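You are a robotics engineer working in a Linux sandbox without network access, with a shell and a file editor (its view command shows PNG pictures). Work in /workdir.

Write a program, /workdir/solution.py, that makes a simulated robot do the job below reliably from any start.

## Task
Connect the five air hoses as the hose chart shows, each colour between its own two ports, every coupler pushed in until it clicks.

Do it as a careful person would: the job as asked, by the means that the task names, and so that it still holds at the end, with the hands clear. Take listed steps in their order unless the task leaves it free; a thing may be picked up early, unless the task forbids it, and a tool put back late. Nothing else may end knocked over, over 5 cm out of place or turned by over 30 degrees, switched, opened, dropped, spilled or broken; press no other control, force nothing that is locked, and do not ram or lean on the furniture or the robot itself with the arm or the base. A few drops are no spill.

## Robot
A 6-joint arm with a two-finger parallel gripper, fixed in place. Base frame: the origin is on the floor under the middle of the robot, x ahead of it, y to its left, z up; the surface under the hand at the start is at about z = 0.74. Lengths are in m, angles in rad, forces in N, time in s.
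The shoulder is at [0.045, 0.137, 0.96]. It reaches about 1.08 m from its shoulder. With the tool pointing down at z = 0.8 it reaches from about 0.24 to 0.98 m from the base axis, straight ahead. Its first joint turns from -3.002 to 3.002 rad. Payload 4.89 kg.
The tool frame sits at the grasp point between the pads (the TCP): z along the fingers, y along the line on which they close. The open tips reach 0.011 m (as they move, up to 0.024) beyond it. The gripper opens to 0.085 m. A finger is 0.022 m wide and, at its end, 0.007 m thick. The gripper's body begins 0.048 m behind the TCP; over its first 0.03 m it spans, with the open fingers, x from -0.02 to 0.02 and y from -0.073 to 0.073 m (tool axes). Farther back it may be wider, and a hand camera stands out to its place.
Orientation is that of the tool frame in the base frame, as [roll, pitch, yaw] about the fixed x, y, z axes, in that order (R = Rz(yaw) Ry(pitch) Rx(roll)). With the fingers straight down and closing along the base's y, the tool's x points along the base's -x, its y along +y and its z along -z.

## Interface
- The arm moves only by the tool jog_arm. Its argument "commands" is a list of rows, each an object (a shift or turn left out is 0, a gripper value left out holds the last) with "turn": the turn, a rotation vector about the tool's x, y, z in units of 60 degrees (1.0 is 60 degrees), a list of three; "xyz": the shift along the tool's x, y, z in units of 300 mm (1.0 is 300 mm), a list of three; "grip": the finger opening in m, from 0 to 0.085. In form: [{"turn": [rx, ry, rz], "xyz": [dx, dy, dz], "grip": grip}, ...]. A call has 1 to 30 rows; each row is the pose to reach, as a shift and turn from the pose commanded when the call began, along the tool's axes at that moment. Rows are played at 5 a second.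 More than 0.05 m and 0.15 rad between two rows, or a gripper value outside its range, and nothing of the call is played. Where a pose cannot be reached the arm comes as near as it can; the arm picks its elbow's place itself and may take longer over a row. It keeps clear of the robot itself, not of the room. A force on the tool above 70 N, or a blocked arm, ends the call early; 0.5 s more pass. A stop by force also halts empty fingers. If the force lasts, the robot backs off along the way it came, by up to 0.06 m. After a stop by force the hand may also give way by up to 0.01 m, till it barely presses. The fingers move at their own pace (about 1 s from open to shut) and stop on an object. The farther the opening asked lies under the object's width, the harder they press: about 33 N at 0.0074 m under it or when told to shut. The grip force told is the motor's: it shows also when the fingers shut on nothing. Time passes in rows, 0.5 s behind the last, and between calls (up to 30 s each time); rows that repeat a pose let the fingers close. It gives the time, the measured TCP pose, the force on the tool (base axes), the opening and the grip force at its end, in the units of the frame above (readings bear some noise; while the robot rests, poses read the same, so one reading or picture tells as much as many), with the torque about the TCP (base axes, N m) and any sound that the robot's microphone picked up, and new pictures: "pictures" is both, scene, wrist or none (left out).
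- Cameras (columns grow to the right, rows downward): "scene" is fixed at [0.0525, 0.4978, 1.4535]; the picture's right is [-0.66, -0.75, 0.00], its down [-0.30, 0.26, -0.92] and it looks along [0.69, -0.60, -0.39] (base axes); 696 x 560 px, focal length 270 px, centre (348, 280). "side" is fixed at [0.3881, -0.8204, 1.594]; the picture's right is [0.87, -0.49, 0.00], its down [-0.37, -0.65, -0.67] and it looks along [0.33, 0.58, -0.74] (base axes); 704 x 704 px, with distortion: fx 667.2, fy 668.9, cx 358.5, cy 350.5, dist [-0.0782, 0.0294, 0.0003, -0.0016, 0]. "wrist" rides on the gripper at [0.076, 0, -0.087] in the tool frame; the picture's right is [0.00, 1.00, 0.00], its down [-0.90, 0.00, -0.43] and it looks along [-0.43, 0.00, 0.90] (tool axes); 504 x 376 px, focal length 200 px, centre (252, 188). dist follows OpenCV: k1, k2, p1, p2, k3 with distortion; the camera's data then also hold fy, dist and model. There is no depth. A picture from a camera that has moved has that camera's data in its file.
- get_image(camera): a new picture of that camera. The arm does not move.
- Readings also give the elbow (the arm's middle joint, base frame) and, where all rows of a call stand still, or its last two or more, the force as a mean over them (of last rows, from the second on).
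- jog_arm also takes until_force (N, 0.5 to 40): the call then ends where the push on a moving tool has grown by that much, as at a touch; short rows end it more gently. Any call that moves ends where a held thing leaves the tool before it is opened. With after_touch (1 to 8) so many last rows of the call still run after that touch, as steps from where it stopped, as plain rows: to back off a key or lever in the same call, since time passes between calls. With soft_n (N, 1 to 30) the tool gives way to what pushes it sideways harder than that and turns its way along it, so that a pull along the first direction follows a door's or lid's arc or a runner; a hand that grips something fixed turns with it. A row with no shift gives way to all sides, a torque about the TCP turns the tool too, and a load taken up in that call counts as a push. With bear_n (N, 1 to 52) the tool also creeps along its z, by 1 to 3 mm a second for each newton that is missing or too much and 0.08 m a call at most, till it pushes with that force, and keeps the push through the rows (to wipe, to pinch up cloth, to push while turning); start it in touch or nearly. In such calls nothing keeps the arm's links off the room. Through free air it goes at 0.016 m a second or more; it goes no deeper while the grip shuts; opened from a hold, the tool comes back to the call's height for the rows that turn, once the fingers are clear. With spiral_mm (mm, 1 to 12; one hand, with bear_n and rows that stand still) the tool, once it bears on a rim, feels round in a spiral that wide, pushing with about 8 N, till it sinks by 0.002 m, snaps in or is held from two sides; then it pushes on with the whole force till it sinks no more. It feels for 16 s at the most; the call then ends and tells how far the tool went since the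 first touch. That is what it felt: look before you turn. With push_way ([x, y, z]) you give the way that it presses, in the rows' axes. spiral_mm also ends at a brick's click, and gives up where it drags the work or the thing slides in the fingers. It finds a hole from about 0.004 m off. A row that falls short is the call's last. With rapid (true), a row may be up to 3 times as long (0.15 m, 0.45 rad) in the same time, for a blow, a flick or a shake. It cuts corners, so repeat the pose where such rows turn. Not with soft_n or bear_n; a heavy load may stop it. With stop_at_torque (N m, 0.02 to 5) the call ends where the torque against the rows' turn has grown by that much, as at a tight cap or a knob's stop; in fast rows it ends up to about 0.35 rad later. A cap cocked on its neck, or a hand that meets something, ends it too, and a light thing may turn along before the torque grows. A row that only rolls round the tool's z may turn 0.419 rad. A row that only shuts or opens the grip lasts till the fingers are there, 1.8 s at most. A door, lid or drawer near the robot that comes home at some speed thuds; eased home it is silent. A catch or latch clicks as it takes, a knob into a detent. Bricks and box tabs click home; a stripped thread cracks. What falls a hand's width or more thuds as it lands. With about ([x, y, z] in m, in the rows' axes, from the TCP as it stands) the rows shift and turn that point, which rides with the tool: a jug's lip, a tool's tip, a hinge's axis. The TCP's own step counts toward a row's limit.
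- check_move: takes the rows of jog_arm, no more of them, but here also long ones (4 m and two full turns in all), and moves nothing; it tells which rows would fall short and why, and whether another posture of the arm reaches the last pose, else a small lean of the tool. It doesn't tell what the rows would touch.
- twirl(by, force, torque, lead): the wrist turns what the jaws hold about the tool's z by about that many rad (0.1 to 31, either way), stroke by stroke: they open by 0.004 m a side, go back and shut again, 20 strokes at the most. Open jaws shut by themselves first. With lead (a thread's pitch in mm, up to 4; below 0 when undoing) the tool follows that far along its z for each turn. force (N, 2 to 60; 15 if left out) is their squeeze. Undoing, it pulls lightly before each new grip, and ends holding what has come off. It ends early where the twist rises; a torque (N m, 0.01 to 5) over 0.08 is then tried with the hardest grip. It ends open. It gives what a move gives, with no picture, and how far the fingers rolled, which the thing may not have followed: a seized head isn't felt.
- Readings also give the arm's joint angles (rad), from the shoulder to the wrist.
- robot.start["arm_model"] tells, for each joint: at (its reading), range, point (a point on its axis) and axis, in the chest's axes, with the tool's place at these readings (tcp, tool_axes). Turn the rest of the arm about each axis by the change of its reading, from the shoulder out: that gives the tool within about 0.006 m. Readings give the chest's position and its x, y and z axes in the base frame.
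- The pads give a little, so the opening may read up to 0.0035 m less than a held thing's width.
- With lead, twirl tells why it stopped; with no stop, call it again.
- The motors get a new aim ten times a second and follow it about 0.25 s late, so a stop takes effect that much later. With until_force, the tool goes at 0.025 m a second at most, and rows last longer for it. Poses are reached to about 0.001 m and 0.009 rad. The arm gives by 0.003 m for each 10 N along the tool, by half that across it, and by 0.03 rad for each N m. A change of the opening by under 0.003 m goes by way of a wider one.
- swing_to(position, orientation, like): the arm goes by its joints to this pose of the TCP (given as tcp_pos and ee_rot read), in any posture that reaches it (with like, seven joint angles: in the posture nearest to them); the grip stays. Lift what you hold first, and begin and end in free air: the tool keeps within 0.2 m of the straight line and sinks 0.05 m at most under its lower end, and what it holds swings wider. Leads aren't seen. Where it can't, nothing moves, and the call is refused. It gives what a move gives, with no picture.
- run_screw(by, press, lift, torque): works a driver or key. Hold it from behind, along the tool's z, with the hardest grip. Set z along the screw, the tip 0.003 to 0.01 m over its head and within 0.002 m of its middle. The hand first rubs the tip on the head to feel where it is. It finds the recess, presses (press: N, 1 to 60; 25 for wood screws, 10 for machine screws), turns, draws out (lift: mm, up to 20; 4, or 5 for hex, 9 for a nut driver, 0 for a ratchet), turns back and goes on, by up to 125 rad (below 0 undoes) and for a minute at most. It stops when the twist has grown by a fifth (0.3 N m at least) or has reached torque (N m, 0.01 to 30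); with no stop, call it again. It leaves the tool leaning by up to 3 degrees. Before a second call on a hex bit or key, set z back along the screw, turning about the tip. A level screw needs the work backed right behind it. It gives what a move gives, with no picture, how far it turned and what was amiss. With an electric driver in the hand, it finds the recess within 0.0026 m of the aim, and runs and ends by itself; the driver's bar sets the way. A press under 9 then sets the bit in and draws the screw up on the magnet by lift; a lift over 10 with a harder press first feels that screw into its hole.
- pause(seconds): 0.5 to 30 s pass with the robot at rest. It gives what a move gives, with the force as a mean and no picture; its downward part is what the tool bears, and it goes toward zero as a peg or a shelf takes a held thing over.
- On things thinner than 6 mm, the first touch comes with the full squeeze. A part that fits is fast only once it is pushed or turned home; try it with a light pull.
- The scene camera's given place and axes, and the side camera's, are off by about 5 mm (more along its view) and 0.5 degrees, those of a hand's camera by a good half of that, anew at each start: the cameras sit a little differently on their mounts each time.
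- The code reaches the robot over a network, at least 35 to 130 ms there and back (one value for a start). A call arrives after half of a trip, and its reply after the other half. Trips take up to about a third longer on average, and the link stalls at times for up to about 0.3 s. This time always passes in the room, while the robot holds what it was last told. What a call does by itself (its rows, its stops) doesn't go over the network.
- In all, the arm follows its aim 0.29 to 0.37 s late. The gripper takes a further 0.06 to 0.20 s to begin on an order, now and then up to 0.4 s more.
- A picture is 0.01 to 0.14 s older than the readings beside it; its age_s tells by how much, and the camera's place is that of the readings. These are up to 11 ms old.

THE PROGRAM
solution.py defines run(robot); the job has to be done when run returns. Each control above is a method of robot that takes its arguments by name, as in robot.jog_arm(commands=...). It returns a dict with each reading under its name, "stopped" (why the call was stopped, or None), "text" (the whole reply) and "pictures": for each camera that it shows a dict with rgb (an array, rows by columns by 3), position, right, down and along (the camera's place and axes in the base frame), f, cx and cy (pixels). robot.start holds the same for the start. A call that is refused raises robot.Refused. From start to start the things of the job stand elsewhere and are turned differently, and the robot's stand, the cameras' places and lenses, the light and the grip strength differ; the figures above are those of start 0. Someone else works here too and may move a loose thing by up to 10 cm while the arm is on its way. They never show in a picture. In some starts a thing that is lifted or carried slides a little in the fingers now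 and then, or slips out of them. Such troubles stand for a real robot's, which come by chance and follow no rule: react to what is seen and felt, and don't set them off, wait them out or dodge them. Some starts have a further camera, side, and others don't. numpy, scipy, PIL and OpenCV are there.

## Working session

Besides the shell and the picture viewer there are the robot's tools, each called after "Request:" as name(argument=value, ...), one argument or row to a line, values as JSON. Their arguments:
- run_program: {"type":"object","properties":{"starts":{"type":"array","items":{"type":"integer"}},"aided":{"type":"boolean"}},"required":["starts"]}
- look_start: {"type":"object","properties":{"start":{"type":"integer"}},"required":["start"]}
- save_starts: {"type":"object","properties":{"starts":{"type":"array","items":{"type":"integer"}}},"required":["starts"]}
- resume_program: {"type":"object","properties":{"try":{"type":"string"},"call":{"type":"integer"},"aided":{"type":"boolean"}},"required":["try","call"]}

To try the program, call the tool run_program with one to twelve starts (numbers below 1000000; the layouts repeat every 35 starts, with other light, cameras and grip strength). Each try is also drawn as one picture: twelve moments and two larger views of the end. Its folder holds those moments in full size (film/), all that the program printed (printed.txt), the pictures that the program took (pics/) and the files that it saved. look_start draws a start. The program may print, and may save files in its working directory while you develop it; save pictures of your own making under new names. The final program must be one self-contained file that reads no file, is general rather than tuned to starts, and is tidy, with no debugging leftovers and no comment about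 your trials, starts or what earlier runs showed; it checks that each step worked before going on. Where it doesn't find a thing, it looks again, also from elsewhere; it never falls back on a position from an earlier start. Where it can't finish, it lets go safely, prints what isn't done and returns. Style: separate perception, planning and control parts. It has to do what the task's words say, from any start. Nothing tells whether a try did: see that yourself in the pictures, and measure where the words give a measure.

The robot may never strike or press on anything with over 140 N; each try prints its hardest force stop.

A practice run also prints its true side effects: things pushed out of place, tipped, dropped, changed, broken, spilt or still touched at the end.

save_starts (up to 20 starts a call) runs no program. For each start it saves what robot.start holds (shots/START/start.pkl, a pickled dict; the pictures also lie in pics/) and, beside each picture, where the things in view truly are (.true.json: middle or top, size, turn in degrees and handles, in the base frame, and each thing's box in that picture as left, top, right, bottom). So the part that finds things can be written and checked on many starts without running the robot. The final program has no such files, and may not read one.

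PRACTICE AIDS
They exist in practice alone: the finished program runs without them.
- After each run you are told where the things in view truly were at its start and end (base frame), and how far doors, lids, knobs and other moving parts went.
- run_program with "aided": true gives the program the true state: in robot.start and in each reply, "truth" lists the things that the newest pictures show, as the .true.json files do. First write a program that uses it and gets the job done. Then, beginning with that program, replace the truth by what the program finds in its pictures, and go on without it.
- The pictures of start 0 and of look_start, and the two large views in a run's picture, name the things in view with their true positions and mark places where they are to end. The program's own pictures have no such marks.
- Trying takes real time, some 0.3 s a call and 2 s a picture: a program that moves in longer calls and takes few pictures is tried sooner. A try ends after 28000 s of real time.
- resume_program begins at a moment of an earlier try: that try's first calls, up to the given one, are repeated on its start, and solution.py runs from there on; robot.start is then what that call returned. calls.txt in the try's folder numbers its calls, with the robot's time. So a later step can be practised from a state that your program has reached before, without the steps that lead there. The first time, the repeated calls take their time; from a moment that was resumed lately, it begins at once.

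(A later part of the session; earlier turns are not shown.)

```bash
cd /workdir && cat src/80_job.py
```

```text
class Setback(Exception):
    """A step did not work; the job goes on from a new look."""


class Job:
    TRIES, TOWS = 12, 6

    def __init__(self, robot):
        self.arm, self.refused = Arm(robot), robot.Refused
        self.scene = self.planner = self.held = None
        self.hints, self.surveys = {}, 0
        self.tries, self.tows, self.misses = Counter(), Counter(), Counter()

    # ---- Looking ---------------------------------------------------------------------

    def look_from(self, eye, target, heading=0.0):
        """A view from high up, taken before the scene is known."""
        arm = self.arm
        inward = unit((arm.kinematics.shoulder - eye) * [1, 1, 0])
        for pull in sorted(np.arange(-0.2, 0.5, 0.01), key=abs):
            pose = aim_camera(arm.camera_in_tool, eye + pull * inward, target, heading)
            if arm.kinematics.reaches(pose):
                arm.move(pose)
                break
        return arm.look()

    def set_up(self):
        """Finds the rig, calibrates the camera on its ports and reads the chart."""
        for x, y in ((0.6, -0.2), (0.55, 0.0), (0.5, -0.35), (0.7, -0.1), (0.4, -0.1), (0.6, 0.25)):
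            view = self.look_from(np.array([x, y, 1.22]), np.array([x + 0.06, y, NOMINAL_TABLE]))
            self.arm.mount.white = table_colour(view)
            rough = find_rig(view)
            rig = rough and calibrate([self.look_from(rough.to_base(eye), rough.to_base(target), heading)
                                       for eye, target, heading in CALIBRATION_VIEWS], rough, self.arm.mount)
            if rig:
                break
        else:
            raise Setback("the row of valves and cylinders was not found")
        for eye, target in CHART_VIEWS:
            view = self.look_from(rig.to_base(eye), rig.to_base(target))
            chart = find_chart(view, rig.table)
            wiring = chart and read_chart(view, chart)
            if wiring:
                self.scene = Scene(rig, chart, wiring)
                self.planner = Planner(self.arm.kinematics, self.arm.camera_in_tool, self.scene)
                return
        raise Setback("the hose chart could not be read")

    def look(self):
        view = self.arm.look()
        view.mask(self.scene.rig, self.scene.chart)
        return view

    def look_round(self, poses):
        return [self.look() for pose in poses if self.go(pose)]

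    def survey(self):
        """Looks over the whole table; gives the views and the centre lines of the loose hoses."""
        scene, lines = self.scene, {}
        self.surveys += 1
        views = self.look_round(self.planner.survey_views(0.03 * (self.surveys % 3 - 1)))
        for colour, points in lying_hoses(views, scene.rig).items() if len(views) > 1 else ():
            line = None if scene.ends_in(colour) else centre_line(points)
            if line is not None:
                lines[colour], scene.clouds[colour] = line, np.r_[points, line]
        return views, lines

    def check_chart(self):
        """Makes sure where the chart stands before the hand works near it."""
        scene = self.scene
        for eye, target in CHART_VIEWS:
            if self.go(self.planner.view_pose(scene.rig.to_base(eye), scene.rig.to_base(target))):
                chart = find_chart(self.arm.look(), scene.rig.table)
                if chart:
                    scene.chart = chart
                    return

    def note_cloud(self, views, colour, middle, reach):
        """Renews that part of a hose's cloud which lies within reach of the middle."""
        scene = self.scene
        old, new = scene.clouds[colour], hose_cloud(views, colour, scene.rig, scene.chart, middle, reach)
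        scene.clouds[colour] = np.r_[new, old[np.linalg.norm(old - middle, axis=1) >= reach]]
        return new

    def free_couplers(self, views, colour, cloud, allowance=0.0):
        seated = [self.scene.seated_coupler(colour, port) for port in self.scene.ends_in(colour)]
        return [coupler for coupler in find_couplers(views, colour, cloud, allowance)
                if all(apart(coupler, other) > 0.012 for other in seated)]

    def inspect(self, expected):
        """Looks closely at where a coupler is expected; gives the views and the coupler."""
        colour, place = expected.colour, behind_tip(expected, GRIP_AT)
        views = self.look_round(self.planner.views_round(place, 0.2, 4, 0.2 * self.tries[colour]))
        clouds = {other: self.note_cloud(views, other, place, 0.12) for other in filter(self.scene.ends_out, COLOURS)}
        found = [coupler if coupler.axis @ expected.axis > 0 else fit_coupler(views, flipped(coupler))
                 for coupler in self.free_couplers(views, colour, clouds[colour])]
        found = list(filter(is_sure, found + [fit_coupler(views, expected)]))
        if not found:
            raise Setback("the coupler is not where it was expected")
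        best = max(found, key=lambda coupler: coupler.score - 2 * apart(coupler, expected))
        return views, settle(best, self.scene.rig.table)

    # ---- Moving ----------------------------------------------------------------------

    def go(self, goal, opening=TRAVEL_OPENING):
        """Takes the empty hand to a pose; False if there is none, no way, or the arm was stopped."""
        route = goal and self.planner.route(self.arm.pose, goal, opening)
        return bool(route) and self.arm.move(*route, grip=opening)

    def carry(self, *goals, step=0.022):
        done = self.arm.move(*goals, step=step)
        if self.arm.opening < 0.009:
            self.held = None
            raise Setback("the coupler slipped out of the fingers")
        if not done:
            raise Setback("the arm was stopped while it carried a coupler")

    def carry_round(self, goal, allowed=None):
        route = self.planner.route(self.arm.pose, goal, HOLD_OPENING, self.held, allowed)
        if route is None:
            raise Setback("there is no way on with the coupler")
        self.carry(*route)

    def leave_port(self, held, port):
        """Opens the fingers a little and draws them out to the front of the row."""
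        arm, self.held = self.arm, None
        arm.set_grip(RELEASE_OPENING)
        clear = moved(arm.pose, -0.035 * across(UP, arm.pose.R[:, 2]) + 0.008 * UP)
        arm.move(clear, self.planner.before_port(held, port), step=0.015)

    def recover(self):
        """Sets down what the hand holds and frees the fingers."""
        arm, rig = self.arm, self.scene.rig
        if self.held and in_base(arm.pose, self.held).tip[2] > rig.table + 0.05:
            u, v, _ = rig.to_rig(in_base(arm.pose, self.held).tip)
            low = upright_pose(self.held, rig.to_base((u, min(v, -FRONT), 0.015)), -across(UP, arm.pose.R[:, 2]))
            arm.move(*self.planner.route(arm.pose, low, HOLD_OPENING, self.held) or [], step=0.022)
        self.held = None
        if arm.opening < 0.02 or arm.pose.p[2] < rig.table + 0.06:
            arm.set_grip(max(arm.opening, RELEASE_OPENING))
            ways = [moved(arm.pose, 0.045 * way) for way in (-arm.pose.R[:, 2], across(arm.pose.R[:, 1]))]
            gaps = self.planner.room(ways, RELEASE_OPENING, self.scene.hoses()).solid
            arm.move(ways[np.minimum(gaps, 0.004).argmax()], step=0.015)

    # ---- Towing ----------------------------------------------------------------------

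    def pinch(self, tow):
        """Shuts the fingers on a lying hose or its coupler, from above."""
        arm, colour = self.arm, tow.colour
        self.tows[colour] += 1
        self.scene.tried[colour].append(tow.point)
        if not self.go(moved(tow.pose, 0.05 * UP), pinch_opening(tow.radius)):
            raise Setback("the hose cannot be pinched")
        offset = hose_offset(self.look(), colour, tow.point, unit(np.cross(UP, tow.pose.R[:, 1])), tow.radius)
        if offset is None:
            raise Setback("the hose is not where it was")
        arm.reach(moved(tow.pose, offset + 0.016 * UP))
        arm.shift(-0.0162 * UP, step=0.002, until_force=5)
        if arm.pose.p[2] > tow.pose.p[2] + 0.0065:
            raise Setback("a finger came down on something")
        arm.set_grip(0.0)
        if not -0.004 < arm.opening - 2 * tow.radius < 0.0028:
            raise Setback("the fingers did not shut on the hose alone")

    def tow(self, tow):
        """Draws a lying hose along the planned path; if it catches on something, it is set down there."""
        arm = self.arm
        self.pinch(tow)
        if not arm.move(*tow.path, step=0.02, until_force=12):
            arm.shift(min(tow.path[-1].p[2] - arm.pose.p[2], 0) * UP, step=0.01, until_force=5)
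        arm.set_grip(TRAVEL_OPENING)
        arm.shift(0.05 * UP, step=0.02)

    # ---- One end of a hose -----------------------------------------------------------

    def pick(self, views, coupler):
        """Grips the coupler and lifts it a little."""
        arm = self.arm
        grasp = next((grasp for grasp in self.planner.grasps(coupler)[:4]
                      if self.go(moved(grasp.pose, 0.04 * grasp.way_in), grasp.opening)), None)
        if grasp is None:
            raise Setback("there is no way to the coupler")
        view = self.look()
        seen = settle(fit_coupler(views + [view], coupler), self.scene.rig.table)
        if not is_sure(seen._replace(score=match(view, seen)), 0.05) or apart(seen, coupler) > 0.004:
            raise Setback("the coupler is not where it was")
        pose = moved(grasp.pose, behind_tip(seen, GRIP_AT) - behind_tip(coupler, GRIP_AT))
        arm.reach(moved(pose, 0.016 * grasp.way_in))
        arm.shift(-0.016 * grasp.way_in, step=0.004, until_force=6)
        if (arm.pose.p - pose.p) @ grasp.way_in > 0.003:
            raise Setback("a finger came down on something")
        if not self.shut_on_coupler():
            raise Setback("the fingers did not shut on the coupler")
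        held = in_tool(arm.pose, seen)
        self.held = held._replace(tip=held.tip * [1, 0, 1], axis=unit(held.axis * [1, 0, 1]))
        self.carry(moved(arm.pose, 0.03 * grasp.way_in))

    def shut_on_coupler(self):
        self.arm.set_grip(0.0)
        return 0.012 < self.arm.opening < 0.0178

    def lay_down(self, lay):
        """Lifts the hose till it hangs, and lets its other end down on the spot."""
        rising, falling = self.planner.laying(self.held, lay, self.arm.pose)
        if not rising:
            raise Setback("the hose cannot be lifted clear")
        self.carry_round(rising[0])
        self.carry(*rising[1:])
        self.arm.rest(1.0)
        self.carry(*falling)

    def check_hold(self, limit):
        """Notes if the camera shows that the coupler has slid in the fingers by more than the limit."""
        seen = fit_held(self.look(), self.held)
        slid = np.linalg.norm(seen.tip - self.held.tip) > limit or seen.axis @ self.held.axis < np.cos(40 * limit)
        if slid and is_sure(seen):
            self.held = seen._replace(tip=seen.tip * [1, 0, 1], axis=unit(seen.axis * [1, 0, 1]))

    def plug(self, port):
        """Brings the coupler in from the front, pushes it in till it clicks and tries it with a light pull."""
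        arm, above = self.arm, self.planner.above_port
        for limit in (0.005, 0.005, 0.001, 0.001):
            self.carry(above(self.held, port, 0.014), step=0.012)
            self.check_hold(limit)
            arm.reach(above(self.held, port, 0.0015))
            clicks = arm.clicks
            arm.feel_in()
            if arm.clicks == clicks and in_base(arm.pose, self.held).tip[2] < self.scene.rig.ports[port, 2] - 0.004:
                self.push_from_higher_up()
            if arm.clicks > clicks and arm.is_held_down():
                self.scene.seated.add(port)
                return self.leave_port(self.held, port)
            arm.ease()
            arm.shift(0.014 * UP, step=0.003)
        self.carry(above(self.held, port, 0.025), self.planner.before_port(self.held, port))
        raise Setback("the coupler did not click in")

    def push_from_higher_up(self):
        """For a coupler that is stuck in its port: lets it right itself, takes a higher grip and pushes."""
        arm = self.arm
        arm.ease()
        arm.set_grip(0.017)
        if self.held.tip @ self.held.axis < 0.036:
            arm.shift(0.002 * UP)
            self.held = self.held._replace(tip=self.held.tip + 0.002 * self.held.axis)
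        arm.set_grip(0.0)
        arm.shift(-0.015 * UP, step=0.003, until_force=22)

    def plug_first_end(self, lay):
        colour, scene = self.held.colour, self.scene
        scene.tried[colour].append(lay.spot)
        self.lay_down(lay)
        scene.clouds[colour] = scene.half_arch(lay.port, lay.spot)
        self.plug(lay.port)
        onward = across(UP, lay.spot - scene.nut(lay.port))
        drawn_in = 0.7 * (lay.out - 0.08) * scene.rig.back
        self.hints[colour], self.misses[colour] = Coupler(colour, lay.spot + drawn_in, unit(onward - 0.5 * UP), 1.0), 0

    def grip_in_port(self, colour, port, lift):
        """Grips a coupler that stands in its port; False if there is none."""
        held = usual_hold(colour)
        if not self.go(self.planner.before_port(held, port), RELEASE_OPENING):
            raise Setback("there is no way to the port")
        pose = self.planner.above_port(held, port, lift - SEATED_DEPTH)
        self.arm.move(moved(pose, -0.035 * across(UP, pose.R[:, 2]) + 0.008 * UP), pose, step=0.006, until_force=6)
        self.held = held if self.shut_on_coupler() else None
        if self.arm.opening < 0.009:
            self.scene.seated.discard(port)
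        if self.held is None:
            self.leave_port(held, port)
        return self.held is not None

    # ---- The hoses -------------------------------------------------------------------

    def begin_hose(self, colour, views, line):
        """Plugs in the handier end of a loose hose, or first draws an end out into the open."""
        scene, options = self.scene, []
        for way in (line, line[::-1]):
            guess = end_coupler(colour, way, scene.rig.table)
            fit = fit_coupler(views, guess)
            coupler = settle(fit, scene.rig.table) if is_sure(fit) and apart(fit, guess) < 0.01 else guess
            doubt = (5 * scene.is_far_in(coupler.tip) + 0.7 * (not begins_with_coupler(way, scene.clouds[colour]))
                     + 0.45 * scene.times_tried(colour, coupler.tip))
            options += [(grasp.cost + doubt, self.planner.lay(coupler).cost, coupler)
                        for grasp in self.planner.grasps(coupler)[:1]]
        grasp_cost, _, coupler = min(options, key=lambda option: option[0] + option[1], default=(np.inf, 0, None))
        tow = grasp_cost > 1.0 and self.tows[colour] < self.TOWS and self.planner.spread(colour, line)
        if tow:
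            return self.tow(tow)
        self.tries[colour] += 1
        if coupler is None:
            raise Setback("no coupler can be gripped")
        scene.tried[colour].append(coupler.tip)
        views, coupler = self.inspect(coupler)
        lay = self.planner.lay(coupler)
        self.pick(views, coupler)
        return self.plug_first_end(lay)

    def finish_hose(self, colour):
        """Plugs in the second end; if that lies out of reach, the hose is laid anew."""
        scene = self.scene
        self.tries[colour] += 1
        (first,), (second,) = scene.ends_in(colour), scene.ends_out(colour)
        expected = self.misses[colour] < 3 and (self.hints.pop(colour, None) or self.find_second_end(colour))
        self.misses[colour] = (self.misses[colour] + 1) % 4
        if expected:
            self.pick(*self.inspect(expected))
            self.carry_round(self.planner.before_port(self.held, second), self.planner.on_leash(self.held, self.arm.pose))
            self.plug(second)
        elif self.grip_in_port(colour, first, 0.0):
            scene.seated.discard(first)
            self.carry(moved(self.arm.pose, 0.03 * UP), step=0.003)
            self.carry(self.planner.before_port(self.held, first))
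            self.plug_first_end(min((self.planner.lay_at(colour, first, out) for out in LAY_LINES), key=by_cost))

    def find_second_end(self, colour):
        """The free coupler of a begun hose, if it can be gripped in front of the row."""
        (views, _), anchor = self.survey(), self.scene.nut(self.scene.ends_in(colour)[0])
        cloud = self.note_cloud(views, colour, anchor, HOSE_LENGTH[colour] + 0.08)
        for coupler in self.free_couplers(views, colour, cloud, 0.25):
            coupler = coupler if coupler.axis @ (coupler.tip - anchor) > 0 else flipped(coupler)
            if not self.scene.is_behind_row(coupler.tip) and self.planner.grasps(settle(coupler, self.scene.rig.table)):
                return coupler
        return None

    def step(self, colours):
        """Does the next thing for the unfinished hoses.

        Standing hoses bar the way to the back of the row, so all that lie there are fetched first.
        """
        scene, planner = self.scene, self.planner
        for colour in filter(scene.ends_in, colours):
            return self.finish_hose(colour)
        views, lines = self.survey()
        for colour in colours:
            if colour not in lines or scene.is_caught(lines[colour]):
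                self.tries[colour] += 4
                raise Setback("a hose cannot be got at")
        far_in = [colour for colour in colours if scene.is_far_in(lines[colour]) and self.tows[colour] < self.TOWS]
        if far_in:
            self.check_chart()
        for plan, colour in product((planner.fetch, planner.loosen), far_in[::-1]):
            tow = plan(colour, lines[colour])
            if tow:
                return self.tow(tow)
        return self.begin_hose(colours[0], views, lines[colours[0]])

    def check_seats(self):
        """Looks at every plugged coupler; notes those that are gone and presses home those that stand high."""
        scene, views = self.scene, self.look_round(self.planner.port_views())
        for colour in COLOURS:
            for port in scene.ends_in(colour):
                lift = seat_lift(views, scene.seated_coupler(colour, port))
                if lift == np.inf:
                    scene.seated.discard(port)
                elif lift > 0.0035:
                    self.attempt(self.press_home, colour, port, lift)

    def press_home(self, colour, port, lift):
        if self.grip_in_port(colour, port, lift):
            self.arm.shift(-0.015 * UP, step=0.003, until_force=22)
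            if self.arm.is_held_down():
                self.leave_port(self.held, port)
            else:
                self.scene.seated.discard(port)
                self.plug(port)

    def attempt(self, action, *arguments):
        try:
            action(*arguments)
        except (Setback, self.refused):
            self.recover()

    def unfinished(self):
        """The hoses still to be done; short ones first, as the longer ones arch over them."""
        return [colour for colour in sorted(COLOURS, key=HOSE_LENGTH.get)
                if self.scene.ends_out(colour) and self.tries[colour] < self.TRIES]

    def run(self):
        self.set_up()
        scene = self.scene
        for _ in range(3):
            while self.unfinished():
                self.attempt(self.step, self.unfinished())
            self.attempt(self.check_seats)
            if not self.unfinished():
                break
        self.go(self.planner.view_pose(scene.rig.to_base((0.3, -0.3, 0.45)), scene.rig.to_base((0.3, 0, 0.05))))
        for colour in COLOURS:
            for port in scene.ends_out(colour):
                print(f"Not done: the {colour} hose is not connected to {PORT_NAMES[port]}.")


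def run(robot):
    try:
        Job(robot).run()
    except Setback as setback:
        print(f"Not done: no hose is connected, as {setback}.")
```

```bash
cd /workdir && cat src/10_head.py src/15_hand.py src/53_scene.py src/70_arm.py
```

```text
"""Connect five air hoses to the ports that the hose chart names.

A coupler is gripped at a slant, so that the hand can stand it upright and push it into its
port from the side of the row. Everything is located with the wrist camera.
"""
from collections import Counter, namedtuple
from functools import cached_property, lru_cache
from itertools import product
from operator import attrgetter

import cv2
import numpy as np
from scipy import ndimage
from scipy.optimize import least_squares, minimize
from scipy.sparse import csgraph
from scipy.spatial import cKDTree
from scipy.spatial.transform import Rotation

# ======================================================================================
# The parts (lengths in m)
# ======================================================================================

COLOURS = ("blue", "red", "yellow", "green", "black")
PORT_NAMES = ("KICKER A", "KICKER B", "AIR R", "VALVE P", "VALVE 1", "VALVE 2", "VALVE 3",
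              "VALVE 4", "LIFT A", "LIFT B")
HOSE_LENGTH = {"blue": 0.26, "red": 0.37, "yellow": 0.54, "green": 0.32, "black": 0.35}
HOSE_RADIUS = 0.0025
NOMINAL_TABLE = 0.74

# The rig's own frame: u along the row from port KICKER A, v across it to the chart, w up.
PORT_HEIGHT = 0.0564
PORTS = np.array([(u, -0.0009 * (u == 0.220), PORT_HEIGHT) for u in
                  (0.0, 0.110, 0.220, 0.288, 0.324, 0.360, 0.396, 0.432, 0.505, 0.615)])
TABLE_TOP = np.array([(-0.36, 1.01), (-0.255, 0.51), (-0.01, 0.0)])
ROW = np.array([(-0.014, 0.629), (-0.028, 0.015), (0.0, 0.048)])
KNOB_TOP = np.array([0.171, -0.001, 0.072])
RIG_BOXES = 1e-3 * np.array([
    (-14, 124, -28, 15, 0, 48), (-18, 128, -39, 27, 0, 4), (-48, -14, -14, 2, 17, 35),
    (25, 85, -37, -28, 0, 20), (491, 629, -28, 15, 0, 48), (487, 633, -39, 27, 0, 4),
    (629, 663, -14, 2, 17, 35), (530, 590, -37, -28, 0, 20), (145, 238, -30, 15, 0, 48),
    (155, 187, -17, 15, 48, 73), (154, 188, -42, -30, 8, 42), (271, 449, -32, 15, 0, 48),
    (273, 447, 15, 42, 0, 44), (261, 459, -34, 42, 0, 15),
] + [(u - 7, u + 7, -7, 7, 48, 56) for u in 1e3 * PORTS[:, 0]]).reshape(-1, 3, 2)

# A coupler, measured back from the tip of its nipple.
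NIPPLE_END, BODY_FLAT_END, BODY_END, NUT_END = 0.011, 0.0355, 0.039, 0.0445
NIPPLE_RADIUS, BODY_RADIUS, NUT_RADIUS = 0.0033, 0.0075, 0.0043
GRIP_AT = 0.025
SEATED_DEPTH = 0.011

UP = np.array([0.0, 0.0, 1.0])
FINGERS_DOWN = np.diag([-1.0, 1.0, -1.0])

Pose = namedtuple("Pose", "p R")
Coupler = namedtuple("Coupler", "colour tip axis score")


def unit(v):
    return v / (np.linalg.norm(v, axis=-1, keepdims=True) + 1e-12)


def turn(vector):
    return Rotation.from_rotvec(vector).as_matrix()


def turn_vector(matrix):
    return Rotation.from_matrix(matrix).as_rotvec()


def across(axis, hint=UP):
    """The unit vector at right angles to the axis that is nearest to the hint."""
    side = hint - axis * (axis @ hint)
    return unit(side if np.linalg.norm(side) > 1e-3 else np.cross(axis, [0.0, 1.0, 0.1]))


def behind_tip(coupler, distance):
    return coupler.tip - np.multiply.outer(distance, coupler.axis)


def apart(one, other):
    return np.linalg.norm(behind_tip(one, GRIP_AT) - behind_tip(other, GRIP_AT))


def in_tool(pose, coupler):
    return coupler._replace(tip=pose.R.T @ (coupler.tip - pose.p), axis=pose.R.T @ coupler.axis)


def in_base(pose, held):
    return held._replace(tip=pose.p + pose.R @ held.tip, axis=pose.R @ held.axis)


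def moved(pose, way):
    return Pose(pose.p + way, pose.R)


def box_distance(points, boxes):
    """Signed distance from points to the nearest of some axis-aligned boxes."""
    nearest = np.full(points.shape[:-1], np.inf)
    for box in boxes:
        gap = np.maximum(box[:, 0] - points, points - box[:, 1])
        outside = np.linalg.norm(np.maximum(gap, 0), axis=-1)
        nearest = np.minimum(nearest, outside + np.minimum(gap.max(axis=-1), 0))
    return nearest


class Rig:
    """Where the row of cylinders and valves stands."""

    def __init__(self, origin, yaw):
        self.origin, self.yaw = np.array(origin, float), yaw
        self.axes = turn(UP * yaw)
        self.along, self.back = self.axes[:, 0], self.axes[:, 1]
        self.table = self.origin[2]
        self.ports = self.to_base(PORTS)

    def to_base(self, points):
        return self.origin + np.asarray(points) @ self.axes.T

    def to_rig(self, points):
        return (points - self.origin) @ self.axes

    def distance(self, points):
        local = self.to_rig(points)
        distance = box_distance(local, [np.c_[RIG_BOXES[..., 0].min(axis=0), RIG_BOXES[..., 1].max(axis=0)]])
        near = distance < 0.06
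        distance[near] = box_distance(local[near], RIG_BOXES)
        return distance

    def first_hit(self, eye, rays, boxes=RIG_BOXES):
        """How many of its lengths each ray runs before it meets the rig."""
        start, rays = self.to_rig(eye), (rays @ self.axes + 1e-9).astype(np.float32)
        nearest = np.full(rays.shape[:-1], np.inf, np.float32)
        for box in boxes:
            a, b = (box[:, 0] - start).astype(np.float32) / rays, (box[:, 1] - start).astype(np.float32) / rays
            enter, leave = np.minimum(a, b).max(axis=-1), np.maximum(a, b).min(axis=-1)
            nearest = np.where((enter < leave) & (enter > 0), np.minimum(nearest, enter), nearest)
        return nearest


def finger_lean(opening):
    return np.arcsin((opening / 2 - 0.0057) / 0.0575)


def finger_reach(opening):
    return 0.0575 * np.cos(finger_lean(opening)) - 0.0333


@lru_cache(None)
def hand_balls(opening):
    """The gripper and its camera as balls (x, y, z, radius) in the tool frame."""
    half, tip, fold = opening / 2, finger_reach(opening), 0.7 - finger_lean(opening)
    knuckle, heel = (half + 0.0075, tip - 0.0445), (half + 0.0275, tip - 0.049)
    elbow = (0.0326 + 0.0317 * np.cos(fold - 0.117), -0.0835 + 0.0317 * np.sin(fold - 0.117))
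    finger = [(x, y, tip - z, 0) for x in (-0.011, -0.004, 0.004, 0.011) for y in (half, half + 0.0077)
              for z in (0, 0.005, 0.011, 0.018, 0.027, 0.037)]
    for start, end, width in (((half + 0.007, tip - 0.024), heel, 0.005), (heel, elbow, 0.0075),
                              (knuckle, (0.0132, -0.0775), 0.0135), (elbow, (0.0306, -0.0835), 0.006)):
        finger += [(x, y, z, 0.006) for y, z in np.linspace(start, end, 6) for x in (-width, width)]
    body = [(x, y, -0.078, 0.02) for x in (-0.012, 0.012) for y in (-0.018, 0, 0.018)]
    body += [(0, 0, -z, 0.04) for z in (0.11, 0.14, 0.17, 0.2)]
    body += [(0.081, 0, -0.098, 0.018), (0.062, 0, -0.108, 0.008), (0.047, 0, -0.117, 0.008),
             (-0.043, 0, -0.09, 0.02), (-0.043, 0, -0.112, 0.02)]
    return np.concatenate([finger, np.array(finger) * [1, -1, 1, 1], body])


class Scene:
    """What is known of the table: the solid things, the hoses and which ports are taken."""

    def __init__(self, rig, chart, wiring):
        self.rig, self.chart, self.wiring = rig, chart, wiring
        self.seated, self.clouds = set(), {colour: np.zeros((0, 3)) for colour in COLOURS}
        self.tried = {colour: [] for colour in COLOURS}

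    def times_tried(self, colour, place):
        """How often the hose has been gripped or laid down at that place before."""
        return sum(np.linalg.norm(place - other) < 0.02 for other in self.tried[colour])

    def ends_in(self, colour):
        return [port for port in self.wiring[colour] if port in self.seated]

    def ends_out(self, colour):
        return [port for port in self.wiring[colour] if port not in self.seated]

    def seated_coupler(self, colour, port, lift=0.0):
        return Coupler(colour, self.rig.ports[port] + (lift - SEATED_DEPTH) * UP, -UP, 1.0)

    def nut(self, port):
        return self.rig.ports[port] + (NUT_END - SEATED_DEPTH) * UP

    def is_behind_row(self, points):
        return np.median(self.rig.to_rig(points)[..., 1]) > -0.02

    def is_far_in(self, points):
        """Whether the points lie behind the row, with none out past its end."""
        return self.is_behind_row(points) and self.rig.to_rig(points)[..., 0].min() > -0.15

    def is_caught(self, line):
        """Whether a lying hose runs under a corner of the chart."""
        return self.chart.distance(line).min() < 0.012 and ((line - self.chart.foot) @ self.chart.back).max() > 0.012

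    def distance(self, points):
        """The distance to the nearest solid thing."""
        posts = [PORTS[port][:, None] + [[-0.008, 0.008], [-0.008, 0.008], [0, 0.033]] for port in self.seated]
        return np.min([self.rig.distance(points), self.chart.distance(points),
                       box_distance(self.rig.to_rig(points), posts)], axis=0)

    def wall_distance(self, points):
        """The distance to the room that hoses rising from their ports may take up."""
        walls = [PORTS[port][:, None] + [[-0.015, 0.015], [-0.015, 0.015], [0, 0.08]] for port in self.seated]
        for colour in COLOURS:
            if not self.ends_out(colour):
                (first, last), length = PORTS[list(self.wiring[colour]), 0], HOSE_LENGTH[colour]
                rise = np.sqrt(max(2 * (length / np.pi) ** 2 - (last - first) ** 2 / 4, 0))
                sway = 0.015 + 0.7 * max(length - 0.4, 0)
                walls.append(np.array([(first - 0.025, last + 0.025), (-sway, sway + 0.06), (0.06, 0.115 + rise)]))
        return np.minimum(box_distance(self.rig.to_rig(points), walls), 1.0)

    def half_arch(self, port, spot):
        """About where a hose runs from its seated end down to a spot on the table."""
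        share = np.linspace(0, 1, 80)[:, None]
        rise = 0.07 * np.sin(np.pi * share) * (1 - share / 2)
        return self.nut(port) + (spot - self.nut(port)) * share ** 1.5 + rise * UP

    def hoses(self, without=None):
        """A search tree of the points of all unfinished hoses but one."""
        parts = [self.clouds[colour] for colour in COLOURS if colour != without and self.ends_out(colour)]
        points = np.concatenate([np.full((1, 3), 9.0)] + parts)
        return cKDTree(points[self.rig.distance(points) > 0.008])


# ======================================================================================
# Control
# ======================================================================================

COMPLIANCE = 0.00042


class Arm:
    """Moves the tool along lists of poses and keeps the newest readings."""

    def __init__(self, robot):
        self.robot, self.kinematics, self.mount = robot, Kinematics(robot.start), Mount()
        self.clicks = 0
        self._note(robot.start)
        given = View(robot.start["pictures"]["wrist"], self.pose, self.opening, self.mount).given
        self.camera_in_tool = Pose(self.pose.R.T @ (given.p - self.pose.p), self.pose.R.T @ given.R)

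    def _note(self, reply):
        self.pose = Pose(np.array(reply["tcp_pos"]), Rotation.from_euler("xyz", reply["ee_rot"]).as_matrix())
        self.opening = reply["opening"]
        self.force = np.array(reply.get("mean force", reply["wrist_force"]))
        self.stopped = reply["stopped"]
        self.clicks += any(word in str(reply.get("heard", "")) for word in ("snap", "click"))

    def follow(self, poses, grip=None, **options):
        """Plays the poses; False if the arm was stopped on the way."""
        for first in range(0, len(poses), 30):
            p, R = self.pose
            rows = [{"xyz": (R.T @ (pose.p - p) / 0.3).tolist(),
                     "turn": (turn_vector(R.T @ pose.R) / (np.pi / 3)).tolist()}
                    for pose in poses[first:first + 30]]
            if grip is not None:
                rows = [dict(row, grip=float(grip)) for row in rows]
            self._note(self.robot.jog_arm(commands=rows, **options))
            if self.stopped:
                return False
        return True

    def move(self, *goals, step=0.04, grip=None, **options):
        poses = [self.pose]
        for goal in goals:
            poses += self.kinematics.between(poses[-1], goal, step)
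        return self.follow(poses[1:], grip, **options)

    def shift(self, way, **options):
        return self.move(moved(self.pose, way), **options)

    def reach(self, goal):
        """Moves to a pose near by and corrects what is left."""
        for _ in range(3):
            self.move(goal, step=0.012)
            if np.linalg.norm(self.pose.p - goal.p) < 0.0004:
                break

    def ease(self):
        """Gives way to the force on the tool until it hardly presses."""
        for _ in range(3):
            self.rest(0.5)
            if np.linalg.norm(self.force) < 2.0:
                break
            self.shift(self.force * COMPLIANCE)

    def feel_in(self):
        """Bears down and feels round for a hole, then pushes on."""
        self.follow([self.pose] * 3, bear_n=25, spiral_mm=5, push_way=(self.pose.R.T @ -UP).tolist())

    def is_held_down(self):
        """Whether a light pull meets resistance at once; afterwards it pushes home again."""
        self.ease()
        low = self.pose.p[2]
        for _ in range(4):
            self.shift(0.001 * UP)
            self.rest(0.5)
            if self.force[2] < -2.5:
                break
        holds = self.force[2] < -2.5 and self.pose.p[2] - low < 0.003
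        self.shift(-0.008 * UP, step=0.002, until_force=10)
        self.ease()
        return holds

    def rest(self, seconds):
        self._note(self.robot.pause(seconds=seconds))

    def set_grip(self, width):
        self.follow([self.pose] * 4, width)

    def look(self):
        self.rest(0.5)
        picture = self.robot.get_image(camera="wrist")["pictures"]["wrist"]
        return View(picture, self.pose, self.opening, self.mount)
```

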